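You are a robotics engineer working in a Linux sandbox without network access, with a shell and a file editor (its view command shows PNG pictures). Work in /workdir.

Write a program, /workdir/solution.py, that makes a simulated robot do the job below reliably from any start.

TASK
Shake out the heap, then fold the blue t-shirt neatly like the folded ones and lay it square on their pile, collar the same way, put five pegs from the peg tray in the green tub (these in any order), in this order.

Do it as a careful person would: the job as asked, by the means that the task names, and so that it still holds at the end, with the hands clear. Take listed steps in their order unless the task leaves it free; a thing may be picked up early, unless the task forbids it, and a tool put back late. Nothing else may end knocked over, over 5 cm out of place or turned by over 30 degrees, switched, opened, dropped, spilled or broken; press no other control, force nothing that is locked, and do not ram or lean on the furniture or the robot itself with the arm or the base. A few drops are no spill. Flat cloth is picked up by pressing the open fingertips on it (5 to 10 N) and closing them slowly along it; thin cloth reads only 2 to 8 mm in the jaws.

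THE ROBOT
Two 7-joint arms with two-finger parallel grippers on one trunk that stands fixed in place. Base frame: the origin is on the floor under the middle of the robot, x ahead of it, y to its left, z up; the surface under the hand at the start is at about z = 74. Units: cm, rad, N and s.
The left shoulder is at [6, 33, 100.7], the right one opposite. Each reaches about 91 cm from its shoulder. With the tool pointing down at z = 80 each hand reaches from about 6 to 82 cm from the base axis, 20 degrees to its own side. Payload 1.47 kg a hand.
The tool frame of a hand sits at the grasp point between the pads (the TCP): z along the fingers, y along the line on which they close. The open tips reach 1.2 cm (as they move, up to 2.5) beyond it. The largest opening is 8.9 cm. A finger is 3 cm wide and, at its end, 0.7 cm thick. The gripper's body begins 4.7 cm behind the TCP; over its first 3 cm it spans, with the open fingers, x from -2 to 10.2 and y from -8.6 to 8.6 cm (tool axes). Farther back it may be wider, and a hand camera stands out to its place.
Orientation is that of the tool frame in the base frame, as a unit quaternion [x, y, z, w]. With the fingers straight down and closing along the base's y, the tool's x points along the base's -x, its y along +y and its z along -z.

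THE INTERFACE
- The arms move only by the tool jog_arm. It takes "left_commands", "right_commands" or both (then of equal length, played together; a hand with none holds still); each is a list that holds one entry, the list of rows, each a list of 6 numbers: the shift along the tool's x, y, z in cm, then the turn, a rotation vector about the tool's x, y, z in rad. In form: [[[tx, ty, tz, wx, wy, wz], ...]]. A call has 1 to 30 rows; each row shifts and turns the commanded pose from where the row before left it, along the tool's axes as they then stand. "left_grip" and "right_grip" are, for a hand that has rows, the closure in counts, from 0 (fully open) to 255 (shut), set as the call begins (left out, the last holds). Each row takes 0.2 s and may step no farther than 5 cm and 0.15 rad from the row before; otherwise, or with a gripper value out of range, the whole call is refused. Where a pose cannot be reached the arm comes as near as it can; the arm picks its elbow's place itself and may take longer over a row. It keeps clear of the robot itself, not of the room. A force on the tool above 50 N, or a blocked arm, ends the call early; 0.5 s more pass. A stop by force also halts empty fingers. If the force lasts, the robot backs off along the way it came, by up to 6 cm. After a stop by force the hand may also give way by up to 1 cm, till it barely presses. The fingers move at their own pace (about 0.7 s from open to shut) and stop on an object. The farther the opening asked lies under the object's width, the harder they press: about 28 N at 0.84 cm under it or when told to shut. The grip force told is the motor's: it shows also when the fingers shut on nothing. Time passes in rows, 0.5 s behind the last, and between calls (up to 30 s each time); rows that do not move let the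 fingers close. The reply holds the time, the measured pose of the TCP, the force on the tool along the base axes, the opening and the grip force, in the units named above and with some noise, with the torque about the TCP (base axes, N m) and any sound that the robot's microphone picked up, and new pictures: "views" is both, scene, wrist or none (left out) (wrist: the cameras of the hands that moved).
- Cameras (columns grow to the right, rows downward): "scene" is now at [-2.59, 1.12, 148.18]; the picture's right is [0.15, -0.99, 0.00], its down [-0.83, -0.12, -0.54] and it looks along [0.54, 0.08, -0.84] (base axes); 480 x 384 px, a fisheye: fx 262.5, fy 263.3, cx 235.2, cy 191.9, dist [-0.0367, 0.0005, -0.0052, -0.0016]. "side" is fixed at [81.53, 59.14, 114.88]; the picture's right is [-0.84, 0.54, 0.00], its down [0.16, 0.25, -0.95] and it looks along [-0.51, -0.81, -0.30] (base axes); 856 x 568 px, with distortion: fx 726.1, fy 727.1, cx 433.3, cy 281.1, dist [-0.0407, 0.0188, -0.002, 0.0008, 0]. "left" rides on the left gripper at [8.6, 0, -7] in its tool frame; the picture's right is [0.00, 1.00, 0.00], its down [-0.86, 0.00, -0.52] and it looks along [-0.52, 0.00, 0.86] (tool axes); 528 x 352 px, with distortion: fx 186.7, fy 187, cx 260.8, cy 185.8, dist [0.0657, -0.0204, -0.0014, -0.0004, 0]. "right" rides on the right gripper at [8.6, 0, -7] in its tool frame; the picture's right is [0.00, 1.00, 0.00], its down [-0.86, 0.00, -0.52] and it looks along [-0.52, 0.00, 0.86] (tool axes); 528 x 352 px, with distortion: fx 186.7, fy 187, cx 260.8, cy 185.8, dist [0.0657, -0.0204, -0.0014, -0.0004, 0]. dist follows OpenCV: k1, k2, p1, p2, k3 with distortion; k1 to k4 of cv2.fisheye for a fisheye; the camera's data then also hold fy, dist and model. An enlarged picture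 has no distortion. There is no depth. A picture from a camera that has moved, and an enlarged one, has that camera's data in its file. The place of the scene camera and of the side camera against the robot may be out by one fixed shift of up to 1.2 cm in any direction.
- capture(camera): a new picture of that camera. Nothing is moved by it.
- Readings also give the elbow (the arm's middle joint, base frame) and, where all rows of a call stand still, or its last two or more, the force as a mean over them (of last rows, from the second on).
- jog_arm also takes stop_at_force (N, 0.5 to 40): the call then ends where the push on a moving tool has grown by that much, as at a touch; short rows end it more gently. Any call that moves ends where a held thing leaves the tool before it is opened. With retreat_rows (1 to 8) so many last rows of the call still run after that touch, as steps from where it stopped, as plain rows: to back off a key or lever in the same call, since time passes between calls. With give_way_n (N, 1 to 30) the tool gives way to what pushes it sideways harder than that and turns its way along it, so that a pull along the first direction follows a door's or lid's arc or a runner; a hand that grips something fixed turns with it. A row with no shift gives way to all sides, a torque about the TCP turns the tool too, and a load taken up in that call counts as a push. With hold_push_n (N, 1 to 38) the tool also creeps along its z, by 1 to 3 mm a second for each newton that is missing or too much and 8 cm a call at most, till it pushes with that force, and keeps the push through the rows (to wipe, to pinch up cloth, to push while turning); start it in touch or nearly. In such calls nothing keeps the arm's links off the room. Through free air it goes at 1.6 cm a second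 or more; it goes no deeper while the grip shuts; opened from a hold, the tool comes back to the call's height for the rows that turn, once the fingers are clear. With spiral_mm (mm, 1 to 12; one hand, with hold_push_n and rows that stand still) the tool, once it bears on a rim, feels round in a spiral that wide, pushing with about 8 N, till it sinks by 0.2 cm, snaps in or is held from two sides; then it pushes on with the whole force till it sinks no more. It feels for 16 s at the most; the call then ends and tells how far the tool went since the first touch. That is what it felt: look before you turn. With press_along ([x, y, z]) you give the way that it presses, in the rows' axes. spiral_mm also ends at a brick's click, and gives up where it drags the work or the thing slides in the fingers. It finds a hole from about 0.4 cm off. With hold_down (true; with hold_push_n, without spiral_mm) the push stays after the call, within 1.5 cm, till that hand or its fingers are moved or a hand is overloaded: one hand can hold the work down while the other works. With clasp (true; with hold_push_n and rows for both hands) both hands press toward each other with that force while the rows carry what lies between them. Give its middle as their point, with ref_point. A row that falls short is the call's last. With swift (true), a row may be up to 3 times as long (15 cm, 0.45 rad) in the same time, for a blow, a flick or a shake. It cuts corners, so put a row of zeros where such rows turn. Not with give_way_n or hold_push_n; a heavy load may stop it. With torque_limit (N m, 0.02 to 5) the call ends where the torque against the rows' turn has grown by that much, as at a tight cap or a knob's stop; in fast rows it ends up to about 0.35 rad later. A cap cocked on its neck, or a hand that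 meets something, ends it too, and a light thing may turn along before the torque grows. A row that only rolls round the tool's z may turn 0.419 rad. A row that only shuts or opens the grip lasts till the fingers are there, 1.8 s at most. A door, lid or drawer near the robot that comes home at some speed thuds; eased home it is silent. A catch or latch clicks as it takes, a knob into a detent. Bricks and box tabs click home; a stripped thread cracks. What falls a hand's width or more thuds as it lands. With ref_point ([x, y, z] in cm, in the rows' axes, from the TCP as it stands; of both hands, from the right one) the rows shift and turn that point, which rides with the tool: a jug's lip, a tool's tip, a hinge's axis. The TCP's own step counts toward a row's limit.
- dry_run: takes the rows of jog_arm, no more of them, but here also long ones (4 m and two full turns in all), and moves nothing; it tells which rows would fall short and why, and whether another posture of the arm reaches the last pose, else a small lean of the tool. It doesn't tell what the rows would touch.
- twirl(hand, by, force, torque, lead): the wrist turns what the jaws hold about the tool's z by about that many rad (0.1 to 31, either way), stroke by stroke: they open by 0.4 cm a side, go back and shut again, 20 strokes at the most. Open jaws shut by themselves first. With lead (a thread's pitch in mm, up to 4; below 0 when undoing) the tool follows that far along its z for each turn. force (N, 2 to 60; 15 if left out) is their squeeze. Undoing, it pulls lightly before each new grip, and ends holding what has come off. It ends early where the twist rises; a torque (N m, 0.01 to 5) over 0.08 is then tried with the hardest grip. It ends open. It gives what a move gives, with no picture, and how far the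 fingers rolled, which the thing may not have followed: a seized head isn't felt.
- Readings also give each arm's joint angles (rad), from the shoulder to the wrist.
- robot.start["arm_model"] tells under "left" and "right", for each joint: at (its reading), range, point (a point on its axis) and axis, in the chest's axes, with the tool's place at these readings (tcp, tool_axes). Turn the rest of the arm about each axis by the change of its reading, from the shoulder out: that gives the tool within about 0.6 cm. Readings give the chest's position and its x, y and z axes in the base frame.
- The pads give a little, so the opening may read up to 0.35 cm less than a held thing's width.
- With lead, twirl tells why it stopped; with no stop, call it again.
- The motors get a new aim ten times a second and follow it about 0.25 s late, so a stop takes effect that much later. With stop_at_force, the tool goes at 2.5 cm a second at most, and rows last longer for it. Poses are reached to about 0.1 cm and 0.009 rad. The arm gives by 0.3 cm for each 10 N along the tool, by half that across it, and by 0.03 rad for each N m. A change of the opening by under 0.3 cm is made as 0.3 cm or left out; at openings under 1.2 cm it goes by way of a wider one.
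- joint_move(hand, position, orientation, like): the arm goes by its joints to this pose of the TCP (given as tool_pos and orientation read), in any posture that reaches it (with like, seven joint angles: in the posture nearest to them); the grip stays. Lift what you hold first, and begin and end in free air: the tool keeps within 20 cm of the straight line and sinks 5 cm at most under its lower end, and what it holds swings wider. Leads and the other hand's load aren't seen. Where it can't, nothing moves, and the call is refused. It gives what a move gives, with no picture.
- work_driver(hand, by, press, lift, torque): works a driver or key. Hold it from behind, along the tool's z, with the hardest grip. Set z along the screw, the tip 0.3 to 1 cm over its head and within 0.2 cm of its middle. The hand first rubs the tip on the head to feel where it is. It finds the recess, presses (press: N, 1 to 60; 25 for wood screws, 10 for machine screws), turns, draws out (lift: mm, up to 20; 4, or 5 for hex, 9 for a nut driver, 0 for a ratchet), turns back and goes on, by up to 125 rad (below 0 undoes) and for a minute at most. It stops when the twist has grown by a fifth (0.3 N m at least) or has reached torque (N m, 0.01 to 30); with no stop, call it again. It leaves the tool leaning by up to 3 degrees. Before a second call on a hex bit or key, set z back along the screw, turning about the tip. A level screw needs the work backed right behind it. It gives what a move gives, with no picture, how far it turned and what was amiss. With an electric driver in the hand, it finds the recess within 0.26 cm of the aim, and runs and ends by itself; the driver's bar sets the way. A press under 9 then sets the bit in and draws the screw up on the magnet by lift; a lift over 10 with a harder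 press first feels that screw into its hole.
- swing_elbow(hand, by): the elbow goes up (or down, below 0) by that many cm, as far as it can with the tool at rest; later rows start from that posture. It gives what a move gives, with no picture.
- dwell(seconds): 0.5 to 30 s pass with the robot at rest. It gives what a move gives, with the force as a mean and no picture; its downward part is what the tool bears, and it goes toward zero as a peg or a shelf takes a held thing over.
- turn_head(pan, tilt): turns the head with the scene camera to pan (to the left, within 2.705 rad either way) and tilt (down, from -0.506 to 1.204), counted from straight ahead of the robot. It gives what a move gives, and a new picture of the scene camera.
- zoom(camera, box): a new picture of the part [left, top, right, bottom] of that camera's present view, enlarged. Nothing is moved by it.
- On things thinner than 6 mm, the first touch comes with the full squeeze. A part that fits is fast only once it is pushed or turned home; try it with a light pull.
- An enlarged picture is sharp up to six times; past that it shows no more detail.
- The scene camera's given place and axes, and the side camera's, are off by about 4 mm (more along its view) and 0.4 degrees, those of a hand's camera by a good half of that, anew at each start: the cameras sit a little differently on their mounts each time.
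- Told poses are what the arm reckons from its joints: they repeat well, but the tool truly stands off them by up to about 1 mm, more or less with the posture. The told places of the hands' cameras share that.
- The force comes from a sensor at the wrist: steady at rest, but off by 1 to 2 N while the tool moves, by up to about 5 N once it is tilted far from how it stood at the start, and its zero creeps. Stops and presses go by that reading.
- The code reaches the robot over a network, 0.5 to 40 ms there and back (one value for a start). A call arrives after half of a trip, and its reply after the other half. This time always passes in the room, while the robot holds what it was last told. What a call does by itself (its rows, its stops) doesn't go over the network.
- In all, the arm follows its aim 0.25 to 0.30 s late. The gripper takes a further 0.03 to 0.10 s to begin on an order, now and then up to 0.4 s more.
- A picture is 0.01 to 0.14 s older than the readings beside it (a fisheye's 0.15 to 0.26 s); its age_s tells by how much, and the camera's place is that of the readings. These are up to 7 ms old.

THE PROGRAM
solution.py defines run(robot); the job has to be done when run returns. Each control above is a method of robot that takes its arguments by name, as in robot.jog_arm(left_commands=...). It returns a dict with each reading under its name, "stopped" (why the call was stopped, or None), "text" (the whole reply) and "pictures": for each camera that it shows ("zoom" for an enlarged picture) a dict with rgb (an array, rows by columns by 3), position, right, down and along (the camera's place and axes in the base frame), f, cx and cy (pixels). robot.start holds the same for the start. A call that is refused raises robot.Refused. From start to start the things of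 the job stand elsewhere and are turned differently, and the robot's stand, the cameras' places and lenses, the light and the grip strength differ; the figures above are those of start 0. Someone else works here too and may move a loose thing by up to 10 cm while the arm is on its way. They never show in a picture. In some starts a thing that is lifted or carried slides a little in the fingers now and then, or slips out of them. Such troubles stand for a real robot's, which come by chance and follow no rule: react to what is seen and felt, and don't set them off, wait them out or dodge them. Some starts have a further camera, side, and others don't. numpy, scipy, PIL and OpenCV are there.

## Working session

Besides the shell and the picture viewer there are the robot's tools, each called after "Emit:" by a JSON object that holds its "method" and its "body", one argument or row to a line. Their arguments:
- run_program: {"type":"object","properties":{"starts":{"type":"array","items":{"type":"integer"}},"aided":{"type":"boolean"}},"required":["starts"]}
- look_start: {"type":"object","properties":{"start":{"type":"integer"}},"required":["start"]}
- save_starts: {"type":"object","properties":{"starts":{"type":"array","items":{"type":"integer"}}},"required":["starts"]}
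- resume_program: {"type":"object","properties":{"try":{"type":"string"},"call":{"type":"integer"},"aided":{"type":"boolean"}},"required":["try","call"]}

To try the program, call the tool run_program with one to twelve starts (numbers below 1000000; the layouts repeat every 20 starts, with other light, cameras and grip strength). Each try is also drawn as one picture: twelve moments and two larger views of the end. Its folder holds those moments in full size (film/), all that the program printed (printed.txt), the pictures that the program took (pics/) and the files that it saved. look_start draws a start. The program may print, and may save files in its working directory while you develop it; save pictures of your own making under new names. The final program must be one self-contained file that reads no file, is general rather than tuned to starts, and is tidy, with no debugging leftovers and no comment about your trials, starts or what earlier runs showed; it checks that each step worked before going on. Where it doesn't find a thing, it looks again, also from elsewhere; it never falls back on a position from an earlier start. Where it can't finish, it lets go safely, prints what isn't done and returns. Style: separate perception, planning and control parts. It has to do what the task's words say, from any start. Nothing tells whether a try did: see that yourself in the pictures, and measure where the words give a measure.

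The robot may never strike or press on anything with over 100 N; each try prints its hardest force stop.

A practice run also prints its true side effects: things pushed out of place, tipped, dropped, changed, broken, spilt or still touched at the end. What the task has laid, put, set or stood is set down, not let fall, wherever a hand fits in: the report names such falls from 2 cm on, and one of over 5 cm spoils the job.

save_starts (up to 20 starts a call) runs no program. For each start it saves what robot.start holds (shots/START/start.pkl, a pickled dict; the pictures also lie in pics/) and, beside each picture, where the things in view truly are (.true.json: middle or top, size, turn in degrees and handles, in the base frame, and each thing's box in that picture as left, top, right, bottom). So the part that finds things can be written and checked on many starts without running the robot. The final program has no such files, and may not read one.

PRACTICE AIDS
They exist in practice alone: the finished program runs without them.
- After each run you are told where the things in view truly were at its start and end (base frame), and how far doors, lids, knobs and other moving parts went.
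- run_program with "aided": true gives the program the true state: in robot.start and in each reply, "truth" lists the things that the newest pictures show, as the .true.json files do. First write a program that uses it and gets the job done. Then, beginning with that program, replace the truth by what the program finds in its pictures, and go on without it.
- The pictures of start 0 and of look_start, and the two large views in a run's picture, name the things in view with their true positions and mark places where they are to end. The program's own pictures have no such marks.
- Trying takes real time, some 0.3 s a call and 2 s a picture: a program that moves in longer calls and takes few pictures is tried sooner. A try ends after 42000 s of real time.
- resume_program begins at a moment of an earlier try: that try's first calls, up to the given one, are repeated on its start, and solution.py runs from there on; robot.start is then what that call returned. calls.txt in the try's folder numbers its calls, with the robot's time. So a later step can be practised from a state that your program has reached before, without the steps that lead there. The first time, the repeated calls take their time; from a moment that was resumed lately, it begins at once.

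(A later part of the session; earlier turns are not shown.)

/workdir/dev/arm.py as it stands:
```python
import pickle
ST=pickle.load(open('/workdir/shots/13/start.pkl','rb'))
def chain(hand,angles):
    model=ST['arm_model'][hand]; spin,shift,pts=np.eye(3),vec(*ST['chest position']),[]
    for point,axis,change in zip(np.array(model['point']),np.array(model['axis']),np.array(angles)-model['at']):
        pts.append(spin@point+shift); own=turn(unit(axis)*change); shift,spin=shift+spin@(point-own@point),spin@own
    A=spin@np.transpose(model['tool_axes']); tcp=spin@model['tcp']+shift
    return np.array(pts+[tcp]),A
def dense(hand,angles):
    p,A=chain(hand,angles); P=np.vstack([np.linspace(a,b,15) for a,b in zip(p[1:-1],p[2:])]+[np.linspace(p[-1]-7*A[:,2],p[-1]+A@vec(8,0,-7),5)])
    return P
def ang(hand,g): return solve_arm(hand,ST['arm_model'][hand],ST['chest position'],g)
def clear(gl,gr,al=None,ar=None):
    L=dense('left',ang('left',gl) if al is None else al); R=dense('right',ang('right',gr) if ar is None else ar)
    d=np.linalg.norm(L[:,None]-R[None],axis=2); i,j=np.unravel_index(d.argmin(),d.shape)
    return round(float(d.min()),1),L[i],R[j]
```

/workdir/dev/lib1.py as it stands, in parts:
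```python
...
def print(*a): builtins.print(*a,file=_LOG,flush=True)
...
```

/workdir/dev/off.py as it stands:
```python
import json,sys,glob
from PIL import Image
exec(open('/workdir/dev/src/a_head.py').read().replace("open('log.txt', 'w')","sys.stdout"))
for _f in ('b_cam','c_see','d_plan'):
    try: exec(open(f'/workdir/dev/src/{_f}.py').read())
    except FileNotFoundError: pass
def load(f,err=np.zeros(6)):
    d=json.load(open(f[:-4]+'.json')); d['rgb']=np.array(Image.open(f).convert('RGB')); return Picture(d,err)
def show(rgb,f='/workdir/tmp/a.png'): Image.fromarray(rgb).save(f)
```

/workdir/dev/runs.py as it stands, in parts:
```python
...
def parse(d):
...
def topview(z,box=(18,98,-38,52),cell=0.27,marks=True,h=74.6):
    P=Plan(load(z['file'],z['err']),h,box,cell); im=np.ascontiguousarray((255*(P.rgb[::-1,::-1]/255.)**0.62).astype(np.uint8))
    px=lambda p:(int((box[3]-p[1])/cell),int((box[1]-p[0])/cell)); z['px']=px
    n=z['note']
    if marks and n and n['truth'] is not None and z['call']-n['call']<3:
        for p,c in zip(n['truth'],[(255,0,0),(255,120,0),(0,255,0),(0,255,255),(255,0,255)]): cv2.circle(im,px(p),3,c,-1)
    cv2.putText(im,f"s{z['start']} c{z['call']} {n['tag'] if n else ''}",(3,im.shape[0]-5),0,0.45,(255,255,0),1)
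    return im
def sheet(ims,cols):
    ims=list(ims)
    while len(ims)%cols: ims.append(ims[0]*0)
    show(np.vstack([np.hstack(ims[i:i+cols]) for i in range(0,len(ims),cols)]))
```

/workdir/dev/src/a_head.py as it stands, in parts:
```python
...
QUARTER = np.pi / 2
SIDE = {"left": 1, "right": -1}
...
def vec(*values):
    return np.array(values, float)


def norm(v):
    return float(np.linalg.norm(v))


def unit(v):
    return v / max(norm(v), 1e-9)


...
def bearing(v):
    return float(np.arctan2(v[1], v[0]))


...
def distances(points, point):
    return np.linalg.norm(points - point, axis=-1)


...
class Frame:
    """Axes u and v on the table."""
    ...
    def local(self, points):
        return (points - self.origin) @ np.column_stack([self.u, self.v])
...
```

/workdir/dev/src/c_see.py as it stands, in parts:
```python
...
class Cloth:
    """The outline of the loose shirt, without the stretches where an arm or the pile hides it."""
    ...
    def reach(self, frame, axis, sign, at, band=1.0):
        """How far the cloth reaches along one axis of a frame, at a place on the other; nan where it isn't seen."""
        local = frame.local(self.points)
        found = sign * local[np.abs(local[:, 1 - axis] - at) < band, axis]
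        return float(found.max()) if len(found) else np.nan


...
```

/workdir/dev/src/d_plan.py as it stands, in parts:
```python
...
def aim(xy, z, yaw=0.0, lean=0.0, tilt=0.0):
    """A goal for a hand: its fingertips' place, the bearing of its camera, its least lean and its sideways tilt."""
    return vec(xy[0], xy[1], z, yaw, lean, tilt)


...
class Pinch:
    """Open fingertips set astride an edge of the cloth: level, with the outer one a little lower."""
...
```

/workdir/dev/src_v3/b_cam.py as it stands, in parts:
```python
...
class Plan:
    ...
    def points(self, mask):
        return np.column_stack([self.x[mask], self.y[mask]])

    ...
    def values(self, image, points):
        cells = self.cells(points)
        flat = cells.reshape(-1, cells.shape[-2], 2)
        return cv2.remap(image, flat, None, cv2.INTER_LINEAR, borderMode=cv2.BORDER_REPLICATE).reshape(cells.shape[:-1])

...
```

View /workdir/tmp/a.png

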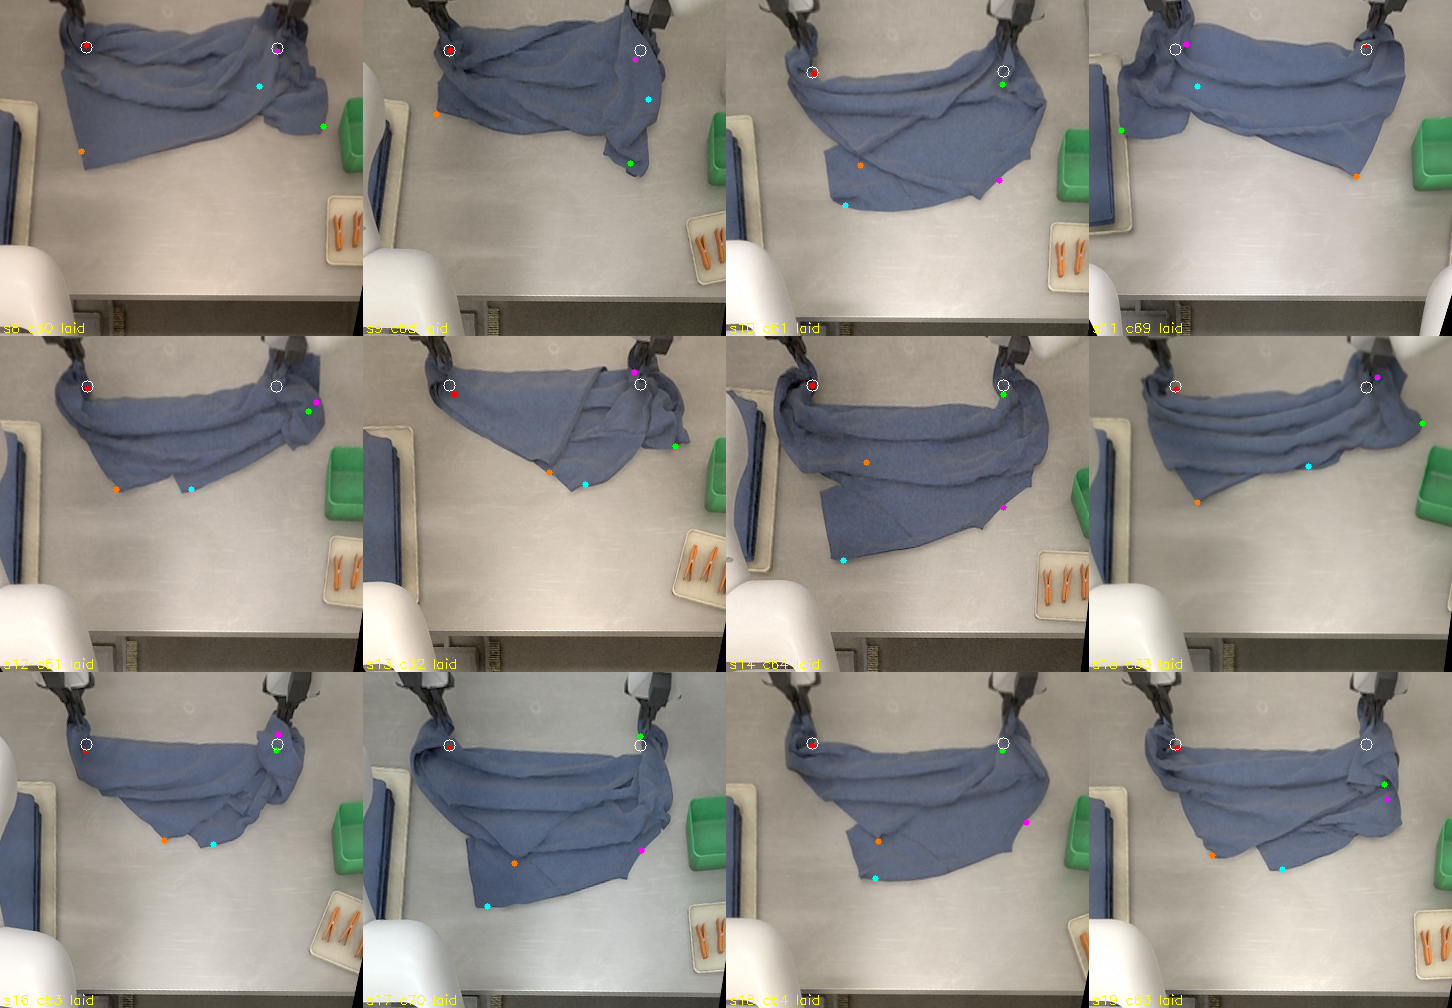

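```bash
cd /workdir; cat > tmp/w12.py <<'EOF'
exec(open('/workdir/dev/off.py').read()); exec(open('/workdir/dev/runs.py').read())
ims=[]
import re
for d in sorted(glob.glob('/workdir/runs/0[23][09]_start*')):
    zs,notes=parse(d)
    c=[z for z in zs if z['note'] and z['note']['tag']=='laid' and z['call']-z['note']['call']<3 and z['note']['truth'] is not None]
    for n,z in enumerate(c):
        T=z['note']['truth']; tips={h:z['note'][h] for h in SIDE}
        held={h:int(np.argmin(distances(T,tips[h]))) if distances(T,tips[h]).min()<5.5 else -1 for h in SIDE}
        hang=[m for m in notes if m['tag']=='two-hand hang' and m['call']<z['call']][-1]
        span=norm(hang['left']-hang['right'])
        anchors=[h for h in SIDE if held[h] in (0,1)]
        if not anchors: print(d[-11:],n,held,round(span,1)); continue
        a=anchors[0]
        cloth=Cloth(load(z['file'],z['err']),z['room'],[(tips[h],tips[h]+[-10,0,25],4) for h in SIDE])
        x,y=cloth.points.T; hx=tips[a][0]
        merit=np.where(x<hx-9,-x+0.5*SIDE[a]*y+6*cloth.bend+8*cloth.broad_bend,-np.inf); p=cloth.points[merit.argmax()]
        dd=distances(T[:,:2],p); print(d[-11:],n,held,round(span,1),'->',dd.argmin(),round(dd.min(),1),'B' if dd.argmin()==1-held[a] and dd.min()<5.5 else '')
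        if n>0 or '029' in d:
            yy=(tips['left'][1]+tips['right'][1])/2
            im=topview(z,box=(26,92,yy-38,yy+38),cell=0.32); cv2.circle(im,z['px'](p),7,(255,255,255),2); ims.append(im[:206,:237])
sheet(ims[:42],7)
EOF
python3 tmp/w12.py
```

```text
029_start10 0 {'left': 0, 'right': 2} 59.0 -> 3 3.5 
029_start10 1 {'left': 3, 'right': 2} 52.3
029_start11 0 {'left': 2, 'right': 0} 67.4 -> 3 2.4 
029_start11 1 {'left': 2, 'right': 3} 60.2
029_start12 0 {'left': 0, 'right': -1} 65.5 -> 3 2.2 
029_start12 1 {'left': 3, 'right': 2} 46.8
029_start13 0 {'left': 0, 'right': 4} 66.6 -> 1 1.7 B
029_start13 1 {'left': 1, 'right': 4} 65.9 -> 0 1.2 B
029_start13 2 {'left': 1, 'right': 3} 69.1 -> 2 1.7 
029_start13 3 {'left': 2, 'right': 3} 62.5
029_start14 0 {'left': 0, 'right': 2} 65.4 -> 1 0.7 B
029_start14 1 {'left': 0, 'right': 4} 60.9 -> 1 0.5 B
029_start14 2 {'left': 1, 'right': 2} 46.7 -> 0 3.4 B
029_start14 3 {'left': 1, 'right': 3} 63.7 -> 2 1.3 
029_start15 0 {'left': 0, 'right': 2} 65.3 -> 3 3.2 
029_start15 1 {'left': 3, 'right': -1} 50.7
029_start15 2 {'left': 0, 'right': 1} 41.0 -> 3 4.6 
029_start15 3 {'left': 0, 'right': 2} 71.2 -> 3 3.2 
029_start15 4 {'left': 3, 'right': 2} 60.6
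029_start16 0 {'left': 0, 'right': -1} 62.8 -> 1 0.6 B
029_start16 1 {'left': 0, 'right': 4} 60.1 -> 1 0.3 B
029_start16 2 {'left': 1, 'right': 4} 63.2 -> 0 1.2 B
029_start16 3 {'left': 1, 'right': 3} 68.3 -> 2 2.5 
029_start16 4 {'left': 2, 'right': 0} 64.6 -> 3 2.5 
029_start17 0 {'left': 0, 'right': 4} 47.8 -> 1 1.5 B
029_start17 1 {'left': 0, 'right': 2} 59.4 -> 3 2.5 
029_start17 2 {'left': 3, 'right': 2} 61.3
029_start18 0 {'left': 0, 'right': -1} 60.4 -> 1 0.8 B
029_start18 1 {'left': 1, 'right': 2} 50.4 -> 3 4.1 
029_start18 2 {'left': 3, 'right': 2} 60.2
029_start19 0 {'left': 0, 'right': 2} 65.0 -> 3 3.3 
029_start19 1 {'left': 3, 'right': 2} 56.0
/029_start8 0 {'left': 0, 'right': 2} 66.7 -> 3 2.5 
/029_start8 1 {'left': 3, 'right': 2} 55.0
/029_start9 0 {'left': 0, 'right': 4} 62.9 -> 1 1.1 B
/029_start9 1 {'left': 1, 'right': 4} 59.1 -> 0 1.5 B
/029_start9 2 {'left': 1, 'right': 3} 65.9 -> 2 1.6 
/029_start9 3 {'left': 2, 'right': 3} 61.8
/029_start9 4 {'left': 1, 'right': 0} 42.3 -> 2 3.5 
/029_start9 5 {'left': 1, 'right': 3} 68.4 -> 2 1.6 
030_start10 0 {'left': 0, 'right': 2} 56.6 -> 3 2.8 
030_start10 1 {'left': 3, 'right': 2} 58.1
030_start11 0 {'left': 4, 'right': 0} 61.3 -> 1 0.2 B
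030_start11 1 {'left': 4, 'right': 1} 60.8 -> 0 1.1 B
030_start11 2 {'left': 4, 'right': 0} 61.3 -> 1 4.5 B
030_start11 3 {'left': 4, 'right': 1} 55.1 -> 0 4.7 B
030_start11 4 {'left': 4, 'right': 0} 52.6 -> 1 1.3 B
030_start12 0 {'left': 0, 'right': -1} 66.1 -> 1 1.3 B
030_start12 1 {'left': 1, 'right': -1} 52.6 -> 0 0.7 B
030_start12 2 {'left': 1, 'right': 3} 65.7 -> 2 2.8 
030_start12 3 {'left': 2, 'right': 3} 63.5
030_start13 0 {'left': 0, 'right': 4} 61.8 -> 3 3.1 
030_start13 1 {'left': 0, 'right': 2} 60.7 -> 0 7.8 
030_start13 2 {'left': 0, 'right': 4} 59.2 -> 1 0.8 B
030_start13 3 {'left': 1, 'right': 4} 35.5 -> 0 0.9 B
030_start13 4 {'left': 0, 'right': 4} 64.9 -> 0 12.0 
030_start13 5 {'left': 0, 'right': 3} 42.1 -> 4 11.0 
030_start14 0 {'left': 0, 'right': 2} 70.0 -> 3 2.2 
030_start14 1 {'left': 3, 'right': 2} 65.9
030_start15 0 {'left': 0, 'right': 4} 64.3 -> 1 0.7 B
030_start15 1 {'left': 1, 'right': 4} 57.7 -> 0 1.9 B
030_start15 2 {'left': 1, 'right': 3} 67.2 -> 2 2.4 
030_start15 3 {'left': 2, 'right': 3} 63.6
030_start16 0 {'left': 0, 'right': 2} 61.8 -> 3 2.4 
030_start16 1 {'left': 0, 'right': 3} 44.5 -> 2 2.2 
030_start16 2 {'left': 0, 'right': 2} 64.0 -> 3 2.6 
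030_start16 3 {'left': 3, 'right': 2} 65.3
030_start17 0 {'left': 0, 'right': 2} 70.2 -> 3 2.2 
030_start17 1 {'left': 3, 'right': 2} 66.6
030_start18 0 {'left': 0, 'right': 2} 66.7 -> 3 3.0 
030_start18 1 {'left': 3, 'right': 2} 57.5
030_start19 0 {'left': 0, 'right': -1} 63.8 -> 1 1.6 B
030_start19 1 {'left': 0, 'right': 4} 58.7 -> 1 1.1 B
030_start19 2 {'left': 1, 'right': 4} 58.6 -> 0 1.2 B
030_start19 3 {'left': 0, 'right': 4} 61.4 -> 1 2.9 B
030_start19 4 {'left': 0, 'right': 2} 69.8 -> 3 2.8 
030_start19 5 {'left': 3, 'right': 2} 57.3
/030_start8 0 {'left': 0, 'right': 4} 56.9 -> 1 3.7 B
/030_start8 1 {'left': 1, 'right': 4} 59.3 -> 0 4.4 B
/030_start8 2 {'left': -1, 'right': 4} 57.9
/030_start8 3 {'left': -1, 'right': 4} 52.6
/030_start8 4 {'left': -1, 'right': 4} 49.8
/030_start8 5 {'left': -1, 'right': 4} 44.6
/030_start9 0 {'left': 0, 'right': 4} 49.0 -> 1 1.4 B
/030_start9 1 {'left': 0, 'right': 2} 53.4 -> 3 1.6 
/030_start9 2 {'left': 3, 'right': 2} 60.9
```

View /workdir/tmp/a.png

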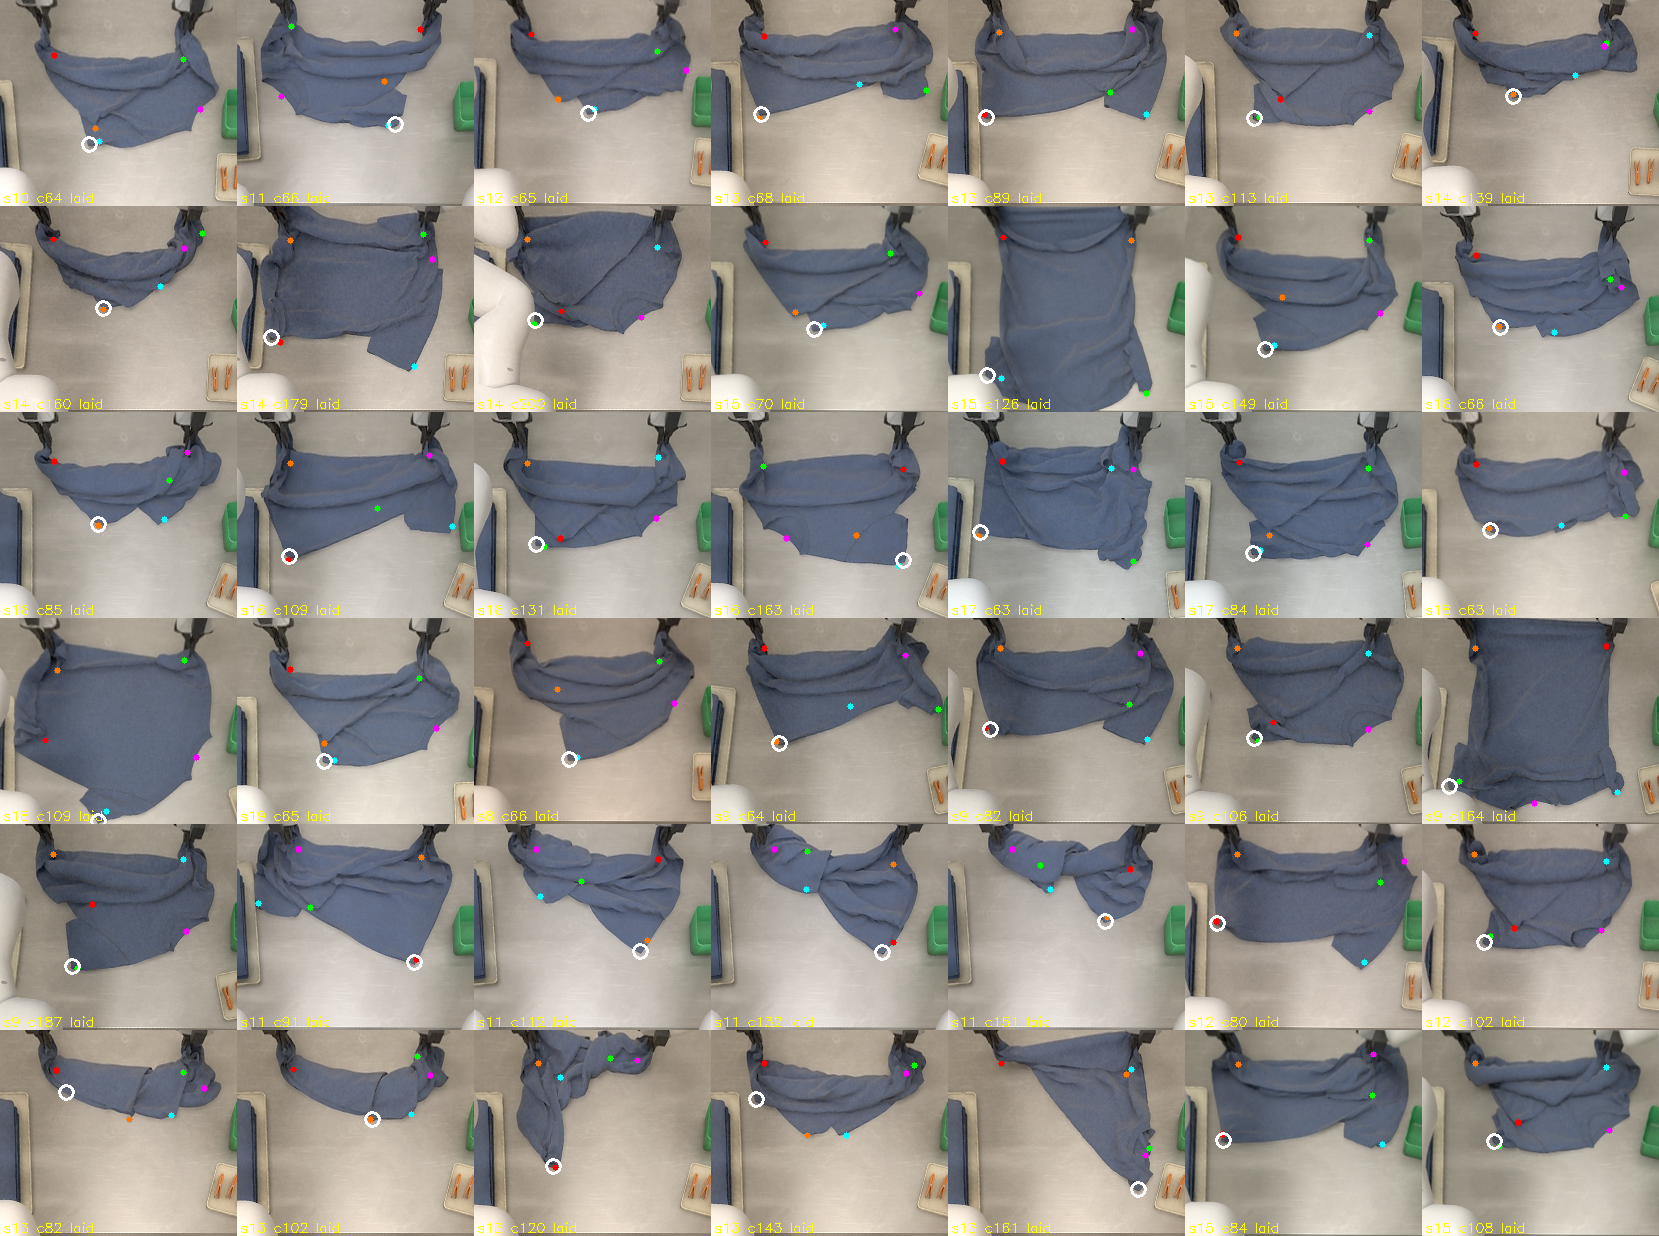

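```bash
cd /workdir; cat > tmp/w13.py <<'EOF'
exec(open('/workdir/dev/off.py').read()); exec(open('/workdir/dev/runs.py').read())
import pickle,os
data=[]
for d in sorted(glob.glob('/workdir/runs/0[23][09]_start*')):
    zs,notes=parse(d)
    c=[z for z in zs if z['note'] and z['note']['tag']=='laid' and z['call']-z['note']['call']<3 and z['note']['truth'] is not None]
    for n,z in enumerate(c):
        T=z['note']['truth']; tips={h:z['note'][h] for h in SIDE}
        held={h:int(np.argmin(distances(T,tips[h]))) if distances(T,tips[h]).min()<5.5 else -1 for h in SIDE}
        cloth=Cloth(load(z['file'],z['err']),z['room'],[(tips[h],tips[h]+[-10,0,25],4) for h in SIDE])
        data.append((d[-11:],n,held,T,tips,cloth.__dict__,z['room'].__dict__ and 0))
pickle.dump(data,open('/workdir/tmp/laid.pkl','wb'))
EOF
python3 tmp/w13.py
cat > tmp/w14.py <<'EOF'
exec(open('/workdir/dev/off.py').read())
import pickle
def necks(cloth,sharpness):
    sharp = cloth.sharp_bend > sharpness
    corners = list(zip(cloth.points[sharp], cloth.sharp_bend[sharp])); out=[]
    for (left, one), (right, other) in permutations(corners, 2):
        if 11.5 < norm(left - right) < 16:
            neck = Frame((left + right) / 2, bearing(left - right) - QUARTER)
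            if abs(neck.yaw if neck.yaw>-np.pi else neck.yaw+2*np.pi)>1.6: continue
            near=cloth.points[distances(cloth.points,neck.origin)<5]; 
            if len(near)<10: continue
            u,v=neck.local(near).T
            if u.min()>0.1 and u.max()<3.5: out.append((one+other,neck,u.min(),u.max(),norm(left-right),min(one,other)))
    return sorted(out,key=lambda o:-o[0])
for name,n,held,T,tips,cd,_ in pickle.load(open('/workdir/tmp/laid.pkl','rb')):
    cloth=Cloth.__new__(Cloth); cloth.__dict__=cd
    hx=tips['left'][0]
    onedge=distances(cloth.points,T[4,:2]).min()<2 and T[4,0]<hx-10
    o=[q for q in necks(cloth,0.35) if q[1].origin[0]<hx-10]
    if o or onedge: print(name,n,list(held.values()),'ONEDGE' if onedge else '      ',(o[0][1],'err',round(norm(o[0][1].origin-T[4,:2]),1),np.round(o[0][2:],2).tolist()) if o else None)
EOF
python3 tmp/w14.py
```

```text
029_start10 0 [0, 2] ONEDGE (<[ 55.9 -17.4] 54.5 >, 'err', 1.2, [0.47, 1.53, 13.02, 0.36])
029_start11 0 [2, 0] ONEDGE (<[61. 23.] -44.8 >, 'err', 0.3, [0.73, 1.18, 15.17, 0.98])
029_start12 0 [0, -1] ONEDGE None
029_start13 2 [1, 3] ONEDGE (<[ 56.6 -12.1] 33.7 >, 'err', 0.6, [0.22, 0.73, 14.85, 0.72])
029_start14 1 [0, 4]        (<[62.6 27.5] -33.1 >, 'err', 34.6, [0.33, 1.7, 12.51, 0.57])
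029_start14 3 [1, 3] ONEDGE (<[69.1 40.5] -54.8 >, 'err', 40.4, [0.7, 1.04, 14.22, 1.14])
029_start15 0 [0, 2] ONEDGE None
029_start15 2 [0, 1] ONEDGE (<[43.7 41. ] 82.3 >, 'err', 32.8, [0.11, 1.37, 11.96, 0.7])
029_start15 3 [0, 2] ONEDGE None
029_start16 0 [0, -1]        (<[51.8 15.1] -10.9 >, 'err', 35.0, [0.33, 2.91, 13.8, 0.89])
029_start16 1 [0, 4]        (<[ 65.8 -16.3] 40.2 >, 'err', 13.5, [0.33, 1.56, 12.8, 0.4])
029_start16 3 [1, 3] ONEDGE (<[ 57.5 -11.9] 40.8 >, 'err', 0.6, [0.53, 1.05, 14.77, 0.91])
029_start16 4 [2, 0] ONEDGE (<[51. 24.] -35.3 >, 'err', 1.0, [0.81, 1.52, 14.5, 0.87])
029_start17 0 [0, 4]        (<[ 62.4 -11.3] 83.3 >, 'err', 12.1, [0.34, 1.18, 14.06, 0.51])
029_start17 1 [0, 2] ONEDGE None
029_start18 1 [1, 2] ONEDGE (<[ 47.6 -17.3] 65.0 >, 'err', 1.4, [0.85, 1.5, 15.0, 0.96])
029_start19 0 [0, 2] ONEDGE None
/029_start8 0 [0, 2] ONEDGE (<[62.6 24.2] -40.1 >, 'err', 41.5, [1.0, 2.78, 13.05, 0.52])
/029_start9 2 [1, 3] ONEDGE (<[55.8 -7.7] 34.9 >, 'err', 1.0, [0.46, 1.04, 15.24, 0.96])
/029_start9 4 [1, 0] ONEDGE (<[44.6 40.9] 76.8 >, 'err', 27.7, [0.36, 1.03, 14.48, 0.88])
/029_start9 5 [1, 3] ONEDGE (<[56.6 -8.8] 40.8 >, 'err', 1.3, [0.66, 1.43, 14.6, 0.78])
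030_start10 0 [0, 2] ONEDGE (<[ 53.  -12.2] 39.7 >, 'err', 1.3, [0.34, 0.85, 13.85, 1.0])
030_start11 0 [4, 0]        (<[70.  31.1] 90.0 >, 'err', 18.4, [0.65, 1.12, 14.0, 0.52])
030_start12 0 [0, -1]        (<[58.  20.7] -0.3 >, 'err', 40.8, [0.6, 3.19, 13.31, 1.02])
030_start12 2 [1, 3] ONEDGE None
030_start13 5 [0, 3] ONEDGE (<[ 52.7 -17.9] 86.5 >, 'err', 2.5, [0.77, 1.59, 13.91, 0.95])
030_start14 0 [0, 2] ONEDGE (<[54.8 -3.8] 41.3 >, 'err', 0.8, [0.13, 0.45, 14.36, 0.84])
030_start15 2 [1, 3] ONEDGE (<[65.7 31.7] -87.3 >, 'err', 37.9, [0.18, 2.57, 15.76, 0.67])
030_start16 0 [0, 2]        (<[60.5 19.5] -35.8 >, 'err', 36.5, [0.46, 1.39, 15.57, 0.54])
030_start16 1 [0, 3] ONEDGE (<[ 48.8 -22. ] 81.9 >, 'err', 0.8, [0.69, 1.17, 14.46, 0.91])
030_start16 2 [0, 2] ONEDGE (<[56.2 26. ] 85.4 >, 'err', 36.9, [0.48, 1.29, 13.36, 0.49])
030_start17 0 [0, 2] ONEDGE (<[52.7 -7.4] 52.5 >, 'err', 0.9, [0.12, 0.68, 15.19, 0.63])
030_start18 0 [0, 2] ONEDGE None
030_start19 0 [0, -1]        (<[61.8 30.2] -56.0 >, 'err', 45.4, [0.11, 1.79, 12.71, 0.38])
030_start19 1 [0, 4]        (<[ 64.4 -13.6] 32.1 >, 'err', 15.0, [0.15, 2.48, 12.11, 0.37])
030_start19 2 [1, 4]        (<[ 61.5 -19.6] -91.0 >, 'err', 19.0, [1.09, 2.11, 15.73, 0.38])
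030_start19 4 [0, 2] ONEDGE (<[ 59.9 -14.1] 55.7 >, 'err', 0.8, [0.38, 0.79, 15.81, 0.48])
/030_start8 0 [0, 4]        (<[ 69.9 -20.5] -84.7 >, 'err', 13.9, [0.42, 2.27, 13.59, 0.68])
/030_start8 1 [1, 4]        (<[ 66.2 -14.7] 17.9 >, 'err', 14.8, [0.26, 3.13, 12.26, 0.57])
/030_start9 1 [0, 2] ONEDGE None
```

```bash
cd /workdir; cat > tmp/w14.py <<'EOF'
exec(open('/workdir/dev/off.py').read())
import pickle
rows=[]
for name,n,held,T,tips,cd,_ in pickle.load(open('/workdir/tmp/laid.pkl','rb')):
    cloth=Cloth.__new__(Cloth); cloth.__dict__=cd
    anchors=[h for h in SIDE if held[h] in (0,1)]
    if len(anchors)!=1: continue
    a=anchors[0]; mid=(tips['left']+tips['right'])[:2]/2; f=Frame(mid,0); s=SIDE[a]
    x,y=cloth.points.T
    merit=np.where(x<mid[0]-9,-x+0.5*s*y+6*cloth.bend+8*cloth.broad_bend,-np.inf); p=cloth.points[merit.argmax()]
    dd=distances(T[:,:2],p); kind='B' if dd.argmin()==1-held[a] and dd.min()<5.5 else 'S' if dd.argmin() in(2,3) and dd.min()<5 else '?'
    d=[cloth.reach(f,0,-1,s*v,1.5) for v in (16,8,0,-8,-16)]
    rows.append((kind,round(d[3],1),name,n,list(held.values()),'tip',(p-mid)*[-1,s],'depths',np.array(d)))
for r in sorted(rows,key=lambda r:r[1]): print(*r)
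EOF
python3 tmp/w14.py
```

```text
B 2.7 030_start13 3 [1, 4] tip [33.  12.7] depths [31.8 24.1  5.8  2.7  2.7]
B 10.9 030_start11 4 [4, 0] tip [20.4 12.5] depths [19.7 17.7  5.3 10.9  5.3]
B 11.0 030_start11 3 [4, 1] tip [30.3 16.8] depths [30.3 25.8 18.5 11.   8.6]
B 12.3 030_start11 2 [4, 0] tip [30.2 15.2] depths [30.2 26.5 18.9 12.3 14.2]
B 14.8 029_start14 0 [0, 2] tip [19.8  8.7] depths [15.4 19.9 18.8 14.8 11.7]
B 16.2 030_start19 1 [0, 4] tip [19.3  2.6] depths [11.2 17.  18.9 16.2 17.6]
? 16.6 030_start13 1 [0, 2] tip [ 9.2 16.8] depths [10.5 13.7 15.5 16.6 16.9]
B 16.7 029_start16 1 [0, 4] tip [20.1  6.4] depths [12.1 19.8 18.9 16.7 18.5]
B 17.0 /030_start8 1 [1, 4] tip [25.6 17.8] depths [25.8 23.5 19.7 17.  17.3]
B 17.5 030_start13 2 [0, 4] tip [18.  -5.5] depths [10.4 14.3 16.2 17.5 17.4]
B 17.7 030_start15 0 [0, 4] tip [24.8 16.1] depths [24.8 21.8 18.7 17.7 16.1]
B 18.2 029_start13 0 [0, 4] tip [26.  21.7] depths [25.1 23.2 20.9 18.2 18.9]
B 18.5 030_start11 0 [4, 0] tip [28.  18.7] depths [27.2 24.1 21.2 18.5 15.6]
B 18.5 /030_start9 0 [0, 4] tip [13.1 22.9] depths [15.7 18.2 18.  18.5 25.4]
B 19.2 029_start14 1 [0, 4] tip [21.7  4.7] depths [15.  19.4 20.8 19.2 13.5]
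B 19.6 /030_start8 0 [0, 4] tip [26.3 20.9] depths [25.8 23.5 21.6 19.6 16. ]
B 19.9 030_start15 1 [1, 4] tip [24.1 25.7] depths [24.5 24.  23.  19.9 24.9]
B 20.1 029_start16 2 [1, 4] tip [30.3 21.2] depths [29.6 26.8 23.3 20.1 21. ]
B 21.0 030_start12 0 [0, -1] tip [23.  13.1] depths [21.2 21.8 23.1 21.  17.2]
? 21.2 030_start13 4 [0, 4] tip [11.6 23.5] depths [16.6 22.3 21.5 21.2 16.9]
B 21.4 /029_start9 0 [0, 4] tip [29.  16.2] depths [29.2 27.1 24.7 21.4 17.3]
B 21.6 029_start13 1 [1, 4] tip [27.  25.8] depths [26.3 25.6 24.3 21.6 25.1]
B 21.7 029_start18 0 [0, -1] tip [22.1 15.9] depths [22.6 23.7 23.2 21.7 18.7]
B 21.9 030_start11 1 [4, 1] tip [33.6 18.8] depths [33.3 30.9 26.9 21.9 17.6]
S 22.0 030_start16 0 [0, 2] tip [22.4 -4.6] depths [11.3 17.6 20.1 22.  17.3]
B 22.3 /029_start9 1 [1, 4] tip [24.8 24.5] depths [26.3 26.1 24.9 22.3 26.6]
S 22.7 030_start13 0 [0, 4] tip [22.9 -5.9] depths [10.4 14.9 19.2 22.7 20.1]
S 24.0 029_start12 0 [0, -1] tip [25.2  1.2] depths [15.7 21.2 25.2 24.  20.6]
B 24.5 030_start19 3 [0, 4] tip [27.3 23. ] depths [26.9 26.5 26.1 24.5 25. ]
S 24.9 029_start16 3 [1, 3] tip [26.3 17.9] depths [26.8 27.2 26.7 24.9 23.5]
B 25.5 030_start19 2 [1, 4] tip [35.6 20.2] depths [34.8 32.5 29.  25.5 20.7]
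B 25.6 029_start16 0 [0, -1] tip [23.  12.9] depths [21.3 22.8 25.7 25.6 24. ]
S 26.0 030_start19 4 [0, 2] tip [28.4 12.5] depths [20.3 28.3 27.1 26.  24.1]
B 26.3 030_start19 0 [0, -1] tip [24.7 11.3] depths [21.3 24.6 27.5 26.3 23.1]
S 27.2 030_start15 2 [1, 3] tip [24.4 14.9] depths [24.8 26.6 27.8 27.2 26. ]
S 27.5 029_start15 0 [0, 2] tip [28.6  4.9] depths [20.6 24.  28.3 27.5 24.2]
B 27.6 029_start17 0 [0, 4] tip [22.3 27.7] depths [23.9 26.4 27.6 27.6 33. ]
S 27.6 030_start16 2 [0, 2] tip [26.  18.5] depths [27.5 27.9 28.1 27.6 27.5]
B 27.7 030_start12 1 [1, -1] tip [20.9 27.6] depths [26.3 26.7 26.2 27.7 34.4]
? 27.7 030_start13 5 [0, 3] tip [ 40.2 -22.9] depths [-0.5  8.4 18.2 27.7 35.3]
S 27.9 030_start12 2 [1, 3] tip [26.9 18.1] depths [28.1 28.8 28.5 27.9 26.9]
S 28.2 029_start11 0 [2, 0] tip [29.1 12.9] depths [25.7 29.7 29.5 28.2 26.4]
S 28.8 030_start18 0 [0, 2] tip [29.2 10.2] depths [14.1 29.8 30.1 28.8 26.1]
S 28.9 030_start10 0 [0, 2] tip [27.9 16.2] depths [29.1 30.4 30.4 28.9 27.6]
S 29.1 /029_start9 2 [1, 3] tip [27.6 15.7] depths [28.  28.  28.8 29.1 29.6]
S 29.3 029_start14 3 [1, 3] tip [25.6 18.3] depths [26.2 27.1 27.7 29.3 24.6]
S 29.3 029_start16 4 [2, 0] tip [31.4 23.7] depths [32.4 31.9 30.7 29.3 23.3]
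S 29.5 029_start13 2 [1, 3] tip [27.2 15.9] depths [27.9 28.5 29.3 29.5 29. ]
S 30.0 029_start17 1 [0, 2] tip [29.  16.2] depths [29.5 30.5 30.7 30.  29.5]
S 30.3 029_start19 0 [0, 2] tip [29.9 10. ] depths [18.6 30.7 31.3 30.3 27.9]
S 30.5 029_start10 0 [0, 2] tip [30.4  9.4] depths [17.9 30.6 31.3 30.5 27.7]
S 31.8 /029_start8 0 [0, 2] tip [34.4  7.4] depths [16.9 34.5 33.8 31.8 28.2]
S 32.0 030_start17 0 [0, 2] tip [35.3 14.8] depths [35.3 35.3 34.  32.  29.4]
S 32.5 /030_start9 1 [0, 2] tip [35.3 10.4] depths [16.5 35.3 33.7 32.5 30.6]
S 32.9 029_start15 3 [0, 2] tip [34.6 12.3] depths [28.1 34.7 34.8 32.9 29.4]
S 32.9 /029_start9 5 [1, 3] tip [34.7 14.8] depths [34.7 35.5 34.6 32.9 29.9]
S 33.6 030_start14 0 [0, 2] tip [37.9 16.2] depths [38.1 37.2 35.8 33.6 31.1]
B 38.0 029_start14 2 [1, 2] tip [31.1 27.1] depths [31.2 31.1 30.2 38.  41.3]
S 46.7 029_start18 1 [1, 2] tip [49.4  6.4] depths [36.  49.2 48.1 46.7 41.6]
S 47.6 030_start16 1 [0, 3] tip [48.4 -4.8] depths [33.  38.  41.9 47.6 43.4]
```

```bash
cd /workdir; sed -i 's/8\*cloth.broad_bend/17*cloth.broad_bend/' tmp/w14.py; python3 tmp/w14.py | cut -c1-70 | awk '{printf "%s %s %s|", $1,$2,$3} END{print ""}'; cat > tmp/k2.py <<'EOF'
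exec(open('/workdir/dev/off.py').read()); exec(open('/workdir/dev/arm.py').read())
for edge,mid in ((27,-1),(27,9),(27,17),(22,9)):
  for back,z in ((0,79),(8,79),(14,79)):
    gr=aim((edge+54,mid-21-back),z); row=[]
    for d,s in ((13,23),(22,27),(26,21),(30,15),(20,5),(35,20)):
        p=vec(edge+54-d+1.3,mid-s+1.3); o=unit(vec(-1,-0.7))
        c=[]
        for lean in (0,0.45):
            P=Pinch('left',p,o,opening=5.4,lean=lean)
            c.append(min(clear(P.aim,gr)[0],clear(P.aim+vec(0,0,15,0,0,0),gr)[0]))
        row.append(c)
    print(edge,mid,back,row)
EOF
python3 tmp/k2.py
```

```text
B 2.7 030_start13|B 10.9 030_start11|B 11.0 030_start11|B 12.3 030_start11|B 14.8 029_start14|B 16.2 030_start19|? 16.6 030_start13|B 16.7 029_start16|B 17.0 /030_start8|B 17.5 030_start13|B 17.7 030_start15|B 18.2 029_start13|B 18.5 030_start11|S 18.5 /030_start9|B 19.2 029_start14|B 19.6 /030_start8|B 19.9 030_start15|B 20.1 029_start16|B 21.0 030_start12|? 21.2 030_start13|B 21.4 /029_start9|B 21.6 029_start13|B 21.7 029_start18|B 21.9 030_start11|S 22.0 030_start16|B 22.3 /029_start9|S 22.7 030_start13|S 24.0 029_start12|B 24.5 030_start19|S 24.9 029_start16|B 25.5 030_start19|B 25.6 029_start16|S 26.0 030_start19|B 26.3 030_start19|S 27.2 030_start15|S 27.5 029_start15|B 27.6 029_start17|S 27.6 030_start16|B 27.7 030_start12|? 27.7 030_start13|S 27.9 030_start12|S 28.2 029_start11|S 28.8 030_start18|S 28.9 030_start10|S 29.1 /029_start9|S 29.3 029_start14|S 29.3 029_start16|S 29.5 029_start13|S 30.0 029_start17|S 30.3 029_start19|S 30.5 029_start10|S 31.8 /029_start8|S 32.0 030_start17|S 32.5 /030_start9|S 32.9 029_start15|S 32.9 /029_start9|S 33.6 030_start14|B 38.0 029_start14|S 46.7 029_start18|S 47.6 030_start16|
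27 -1 0 [[0.6, 0.6], [5.2, 5.2], [5.0, 4.8], [8.1, 10.0], [13.0, 17.1], [7.3, 8.0]]
27 -1 8 [[7.1, 7.1], [4.1, 4.1], [7.5, 8.8], [12.1, 14.6], [19.6, 23.5], [10.0, 11.2]]
27 -1 14 [[12.1, 12.1], [7.1, 7.1], [10.7, 12.3], [15.3, 18.1], [24.4, 28.0], [12.0, 13.9]]
27 9 0 [[1.4, 1.7], [4.0, 2.7], [4.7, 5.9], [9.2, 12.6], [14.2, 19.1], [8.0, 10.1]]
27 9 8 [[5.9, 6.5], [3.9, 5.0], [8.4, 11.3], [14.3, 17.8], [20.8, 25.5], [11.8, 14.5]]
27 9 14 [[10.9, 11.5], [7.2, 9.0], [12.1, 15.3], [18.2, 21.7], [25.9, 30.4], [14.9, 17.8]]
27 17 0 [[3.3, 4.5], [1.8, 1.2], [3.5, 7.7], [10.2, 14.8], [15.4, 20.7], [8.5, 12.2]]
27 17 8 [[5.4, 8.2], [3.4, 6.3], [9.2, 13.1], [15.9, 20.1], [21.8, 27.0], [13.4, 17.0]]
27 17 14 [[10.1, 12.8], [7.3, 10.7], [13.5, 17.4], [20.1, 24.2], [26.9, 31.9], [17.1, 20.6]]
22 9 0 [[3.1, 1.9], [3.8, 5.6], [8.1, 8.3], [11.8, 14.3], [14.9, 19.4], [11.2, 12.4]]
22 9 8 [[4.8, 6.8], [7.6, 7.5], [10.9, 12.8], [16.2, 19.1], [21.6, 26.0], [14.2, 16.3]]
22 9 14 [[9.7, 11.8], [9.3, 10.6], [14.0, 16.5], [19.7, 22.7], [26.7, 30.9], [16.8, 19.2]]
```

```bash
cd /workdir; cat > tmp/k2.py <<'EOF'
exec(open('/workdir/dev/off.py').read()); exec(open('/workdir/dev/arm.py').read())
for edge,mid in ((27,-1),(27,9),(27,17),(22,9)):
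  for u,v,z in ((48,28,98),(44,33,100),(40,36,102)):
    gr=aim((edge+u,mid-v),z); row=[]
    for d,s in ((13,23),(22,27),(26,21),(30,15),(20,5),(35,20)):
        p=vec(edge+54-d+1.3,mid-s+1.3); o=unit(vec(-1,-0.7))
        P=Pinch('left',p,o,opening=5.4,lean=0.45)
        row.append((clear(P.aim,gr)[0],clear(P.aim+vec(0,0,15,0,0,0),gr)[0],int(norm(gr[:3]-P.aim[:3]))))
    print(edge,mid,(u,v,z),row)
EOF
python3 tmp/k2.py
```

```text
27 -1 (48, 28, 98) [(15.9, 6.7, 25), (18.7, 10.4, 28), (22.1, 14.7, 31), (27.1, 19.9, 35), (27.5, 23.1, 36), (29.6, 19.1, 37)]
27 -1 (44, 33, 100) [(19.2, 10.6, 28), (18.6, 9.3, 28), (22.6, 15.1, 32), (28.0, 21.8, 37), (31.5, 27.0, 39), (28.9, 21.1, 37)]
27 -1 (40, 36, 102) [(22.7, 14.1, 31), (20.1, 9.7, 30), (24.0, 16.0, 33), (29.2, 23.0, 38), (34.6, 29.7, 42), (28.9, 22.3, 38)]
27 9 (48, 28, 98) [(14.7, 4.4, 25), (18.5, 10.1, 28), (22.0, 14.9, 31), (27.0, 21.1, 35), (27.7, 23.7, 36), (29.6, 20.6, 37)]
27 9 (44, 33, 100) [(18.2, 8.8, 28), (18.5, 8.9, 28), (22.6, 15.4, 32), (28.0, 22.2, 37), (31.8, 27.5, 39), (29.0, 22.5, 37)]
27 9 (40, 36, 102) [(22.0, 13.0, 31), (20.0, 9.2, 30), (24.0, 16.1, 33), (29.3, 23.2, 38), (35.0, 30.1, 42), (29.0, 22.6, 38)]
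27 17 (48, 28, 98) [(14.8, 4.7, 25), (18.4, 10.0, 28), (21.9, 15.1, 31), (27.0, 21.4, 35), (28.0, 24.2, 36), (29.5, 21.8, 37)]
27 17 (44, 33, 100) [(18.3, 9.1, 28), (18.4, 8.9, 28), (22.6, 15.6, 32), (28.0, 22.5, 37), (32.1, 27.9, 39), (28.9, 22.6, 37)]
27 17 (40, 36, 102) [(22.2, 13.3, 31), (20.1, 9.2, 30), (24.1, 16.2, 33), (29.3, 23.3, 38), (35.3, 30.5, 42), (29.0, 22.7, 38)]
22 9 (48, 28, 98) [(14.9, 4.5, 25), (18.8, 10.8, 28), (22.3, 15.7, 31), (27.3, 21.8, 35), (27.8, 23.8, 36), (29.8, 22.1, 37)]
22 9 (44, 33, 100) [(18.3, 8.6, 28), (18.9, 9.6, 28), (23.0, 16.2, 32), (28.4, 23.0, 37), (31.9, 27.5, 39), (29.4, 23.8, 37)]
22 9 (40, 36, 102) [(22.0, 12.7, 31), (20.3, 9.4, 30), (24.3, 16.4, 33), (29.5, 23.5, 38), (35.0, 30.0, 42), (29.4, 23.3, 38)]
```

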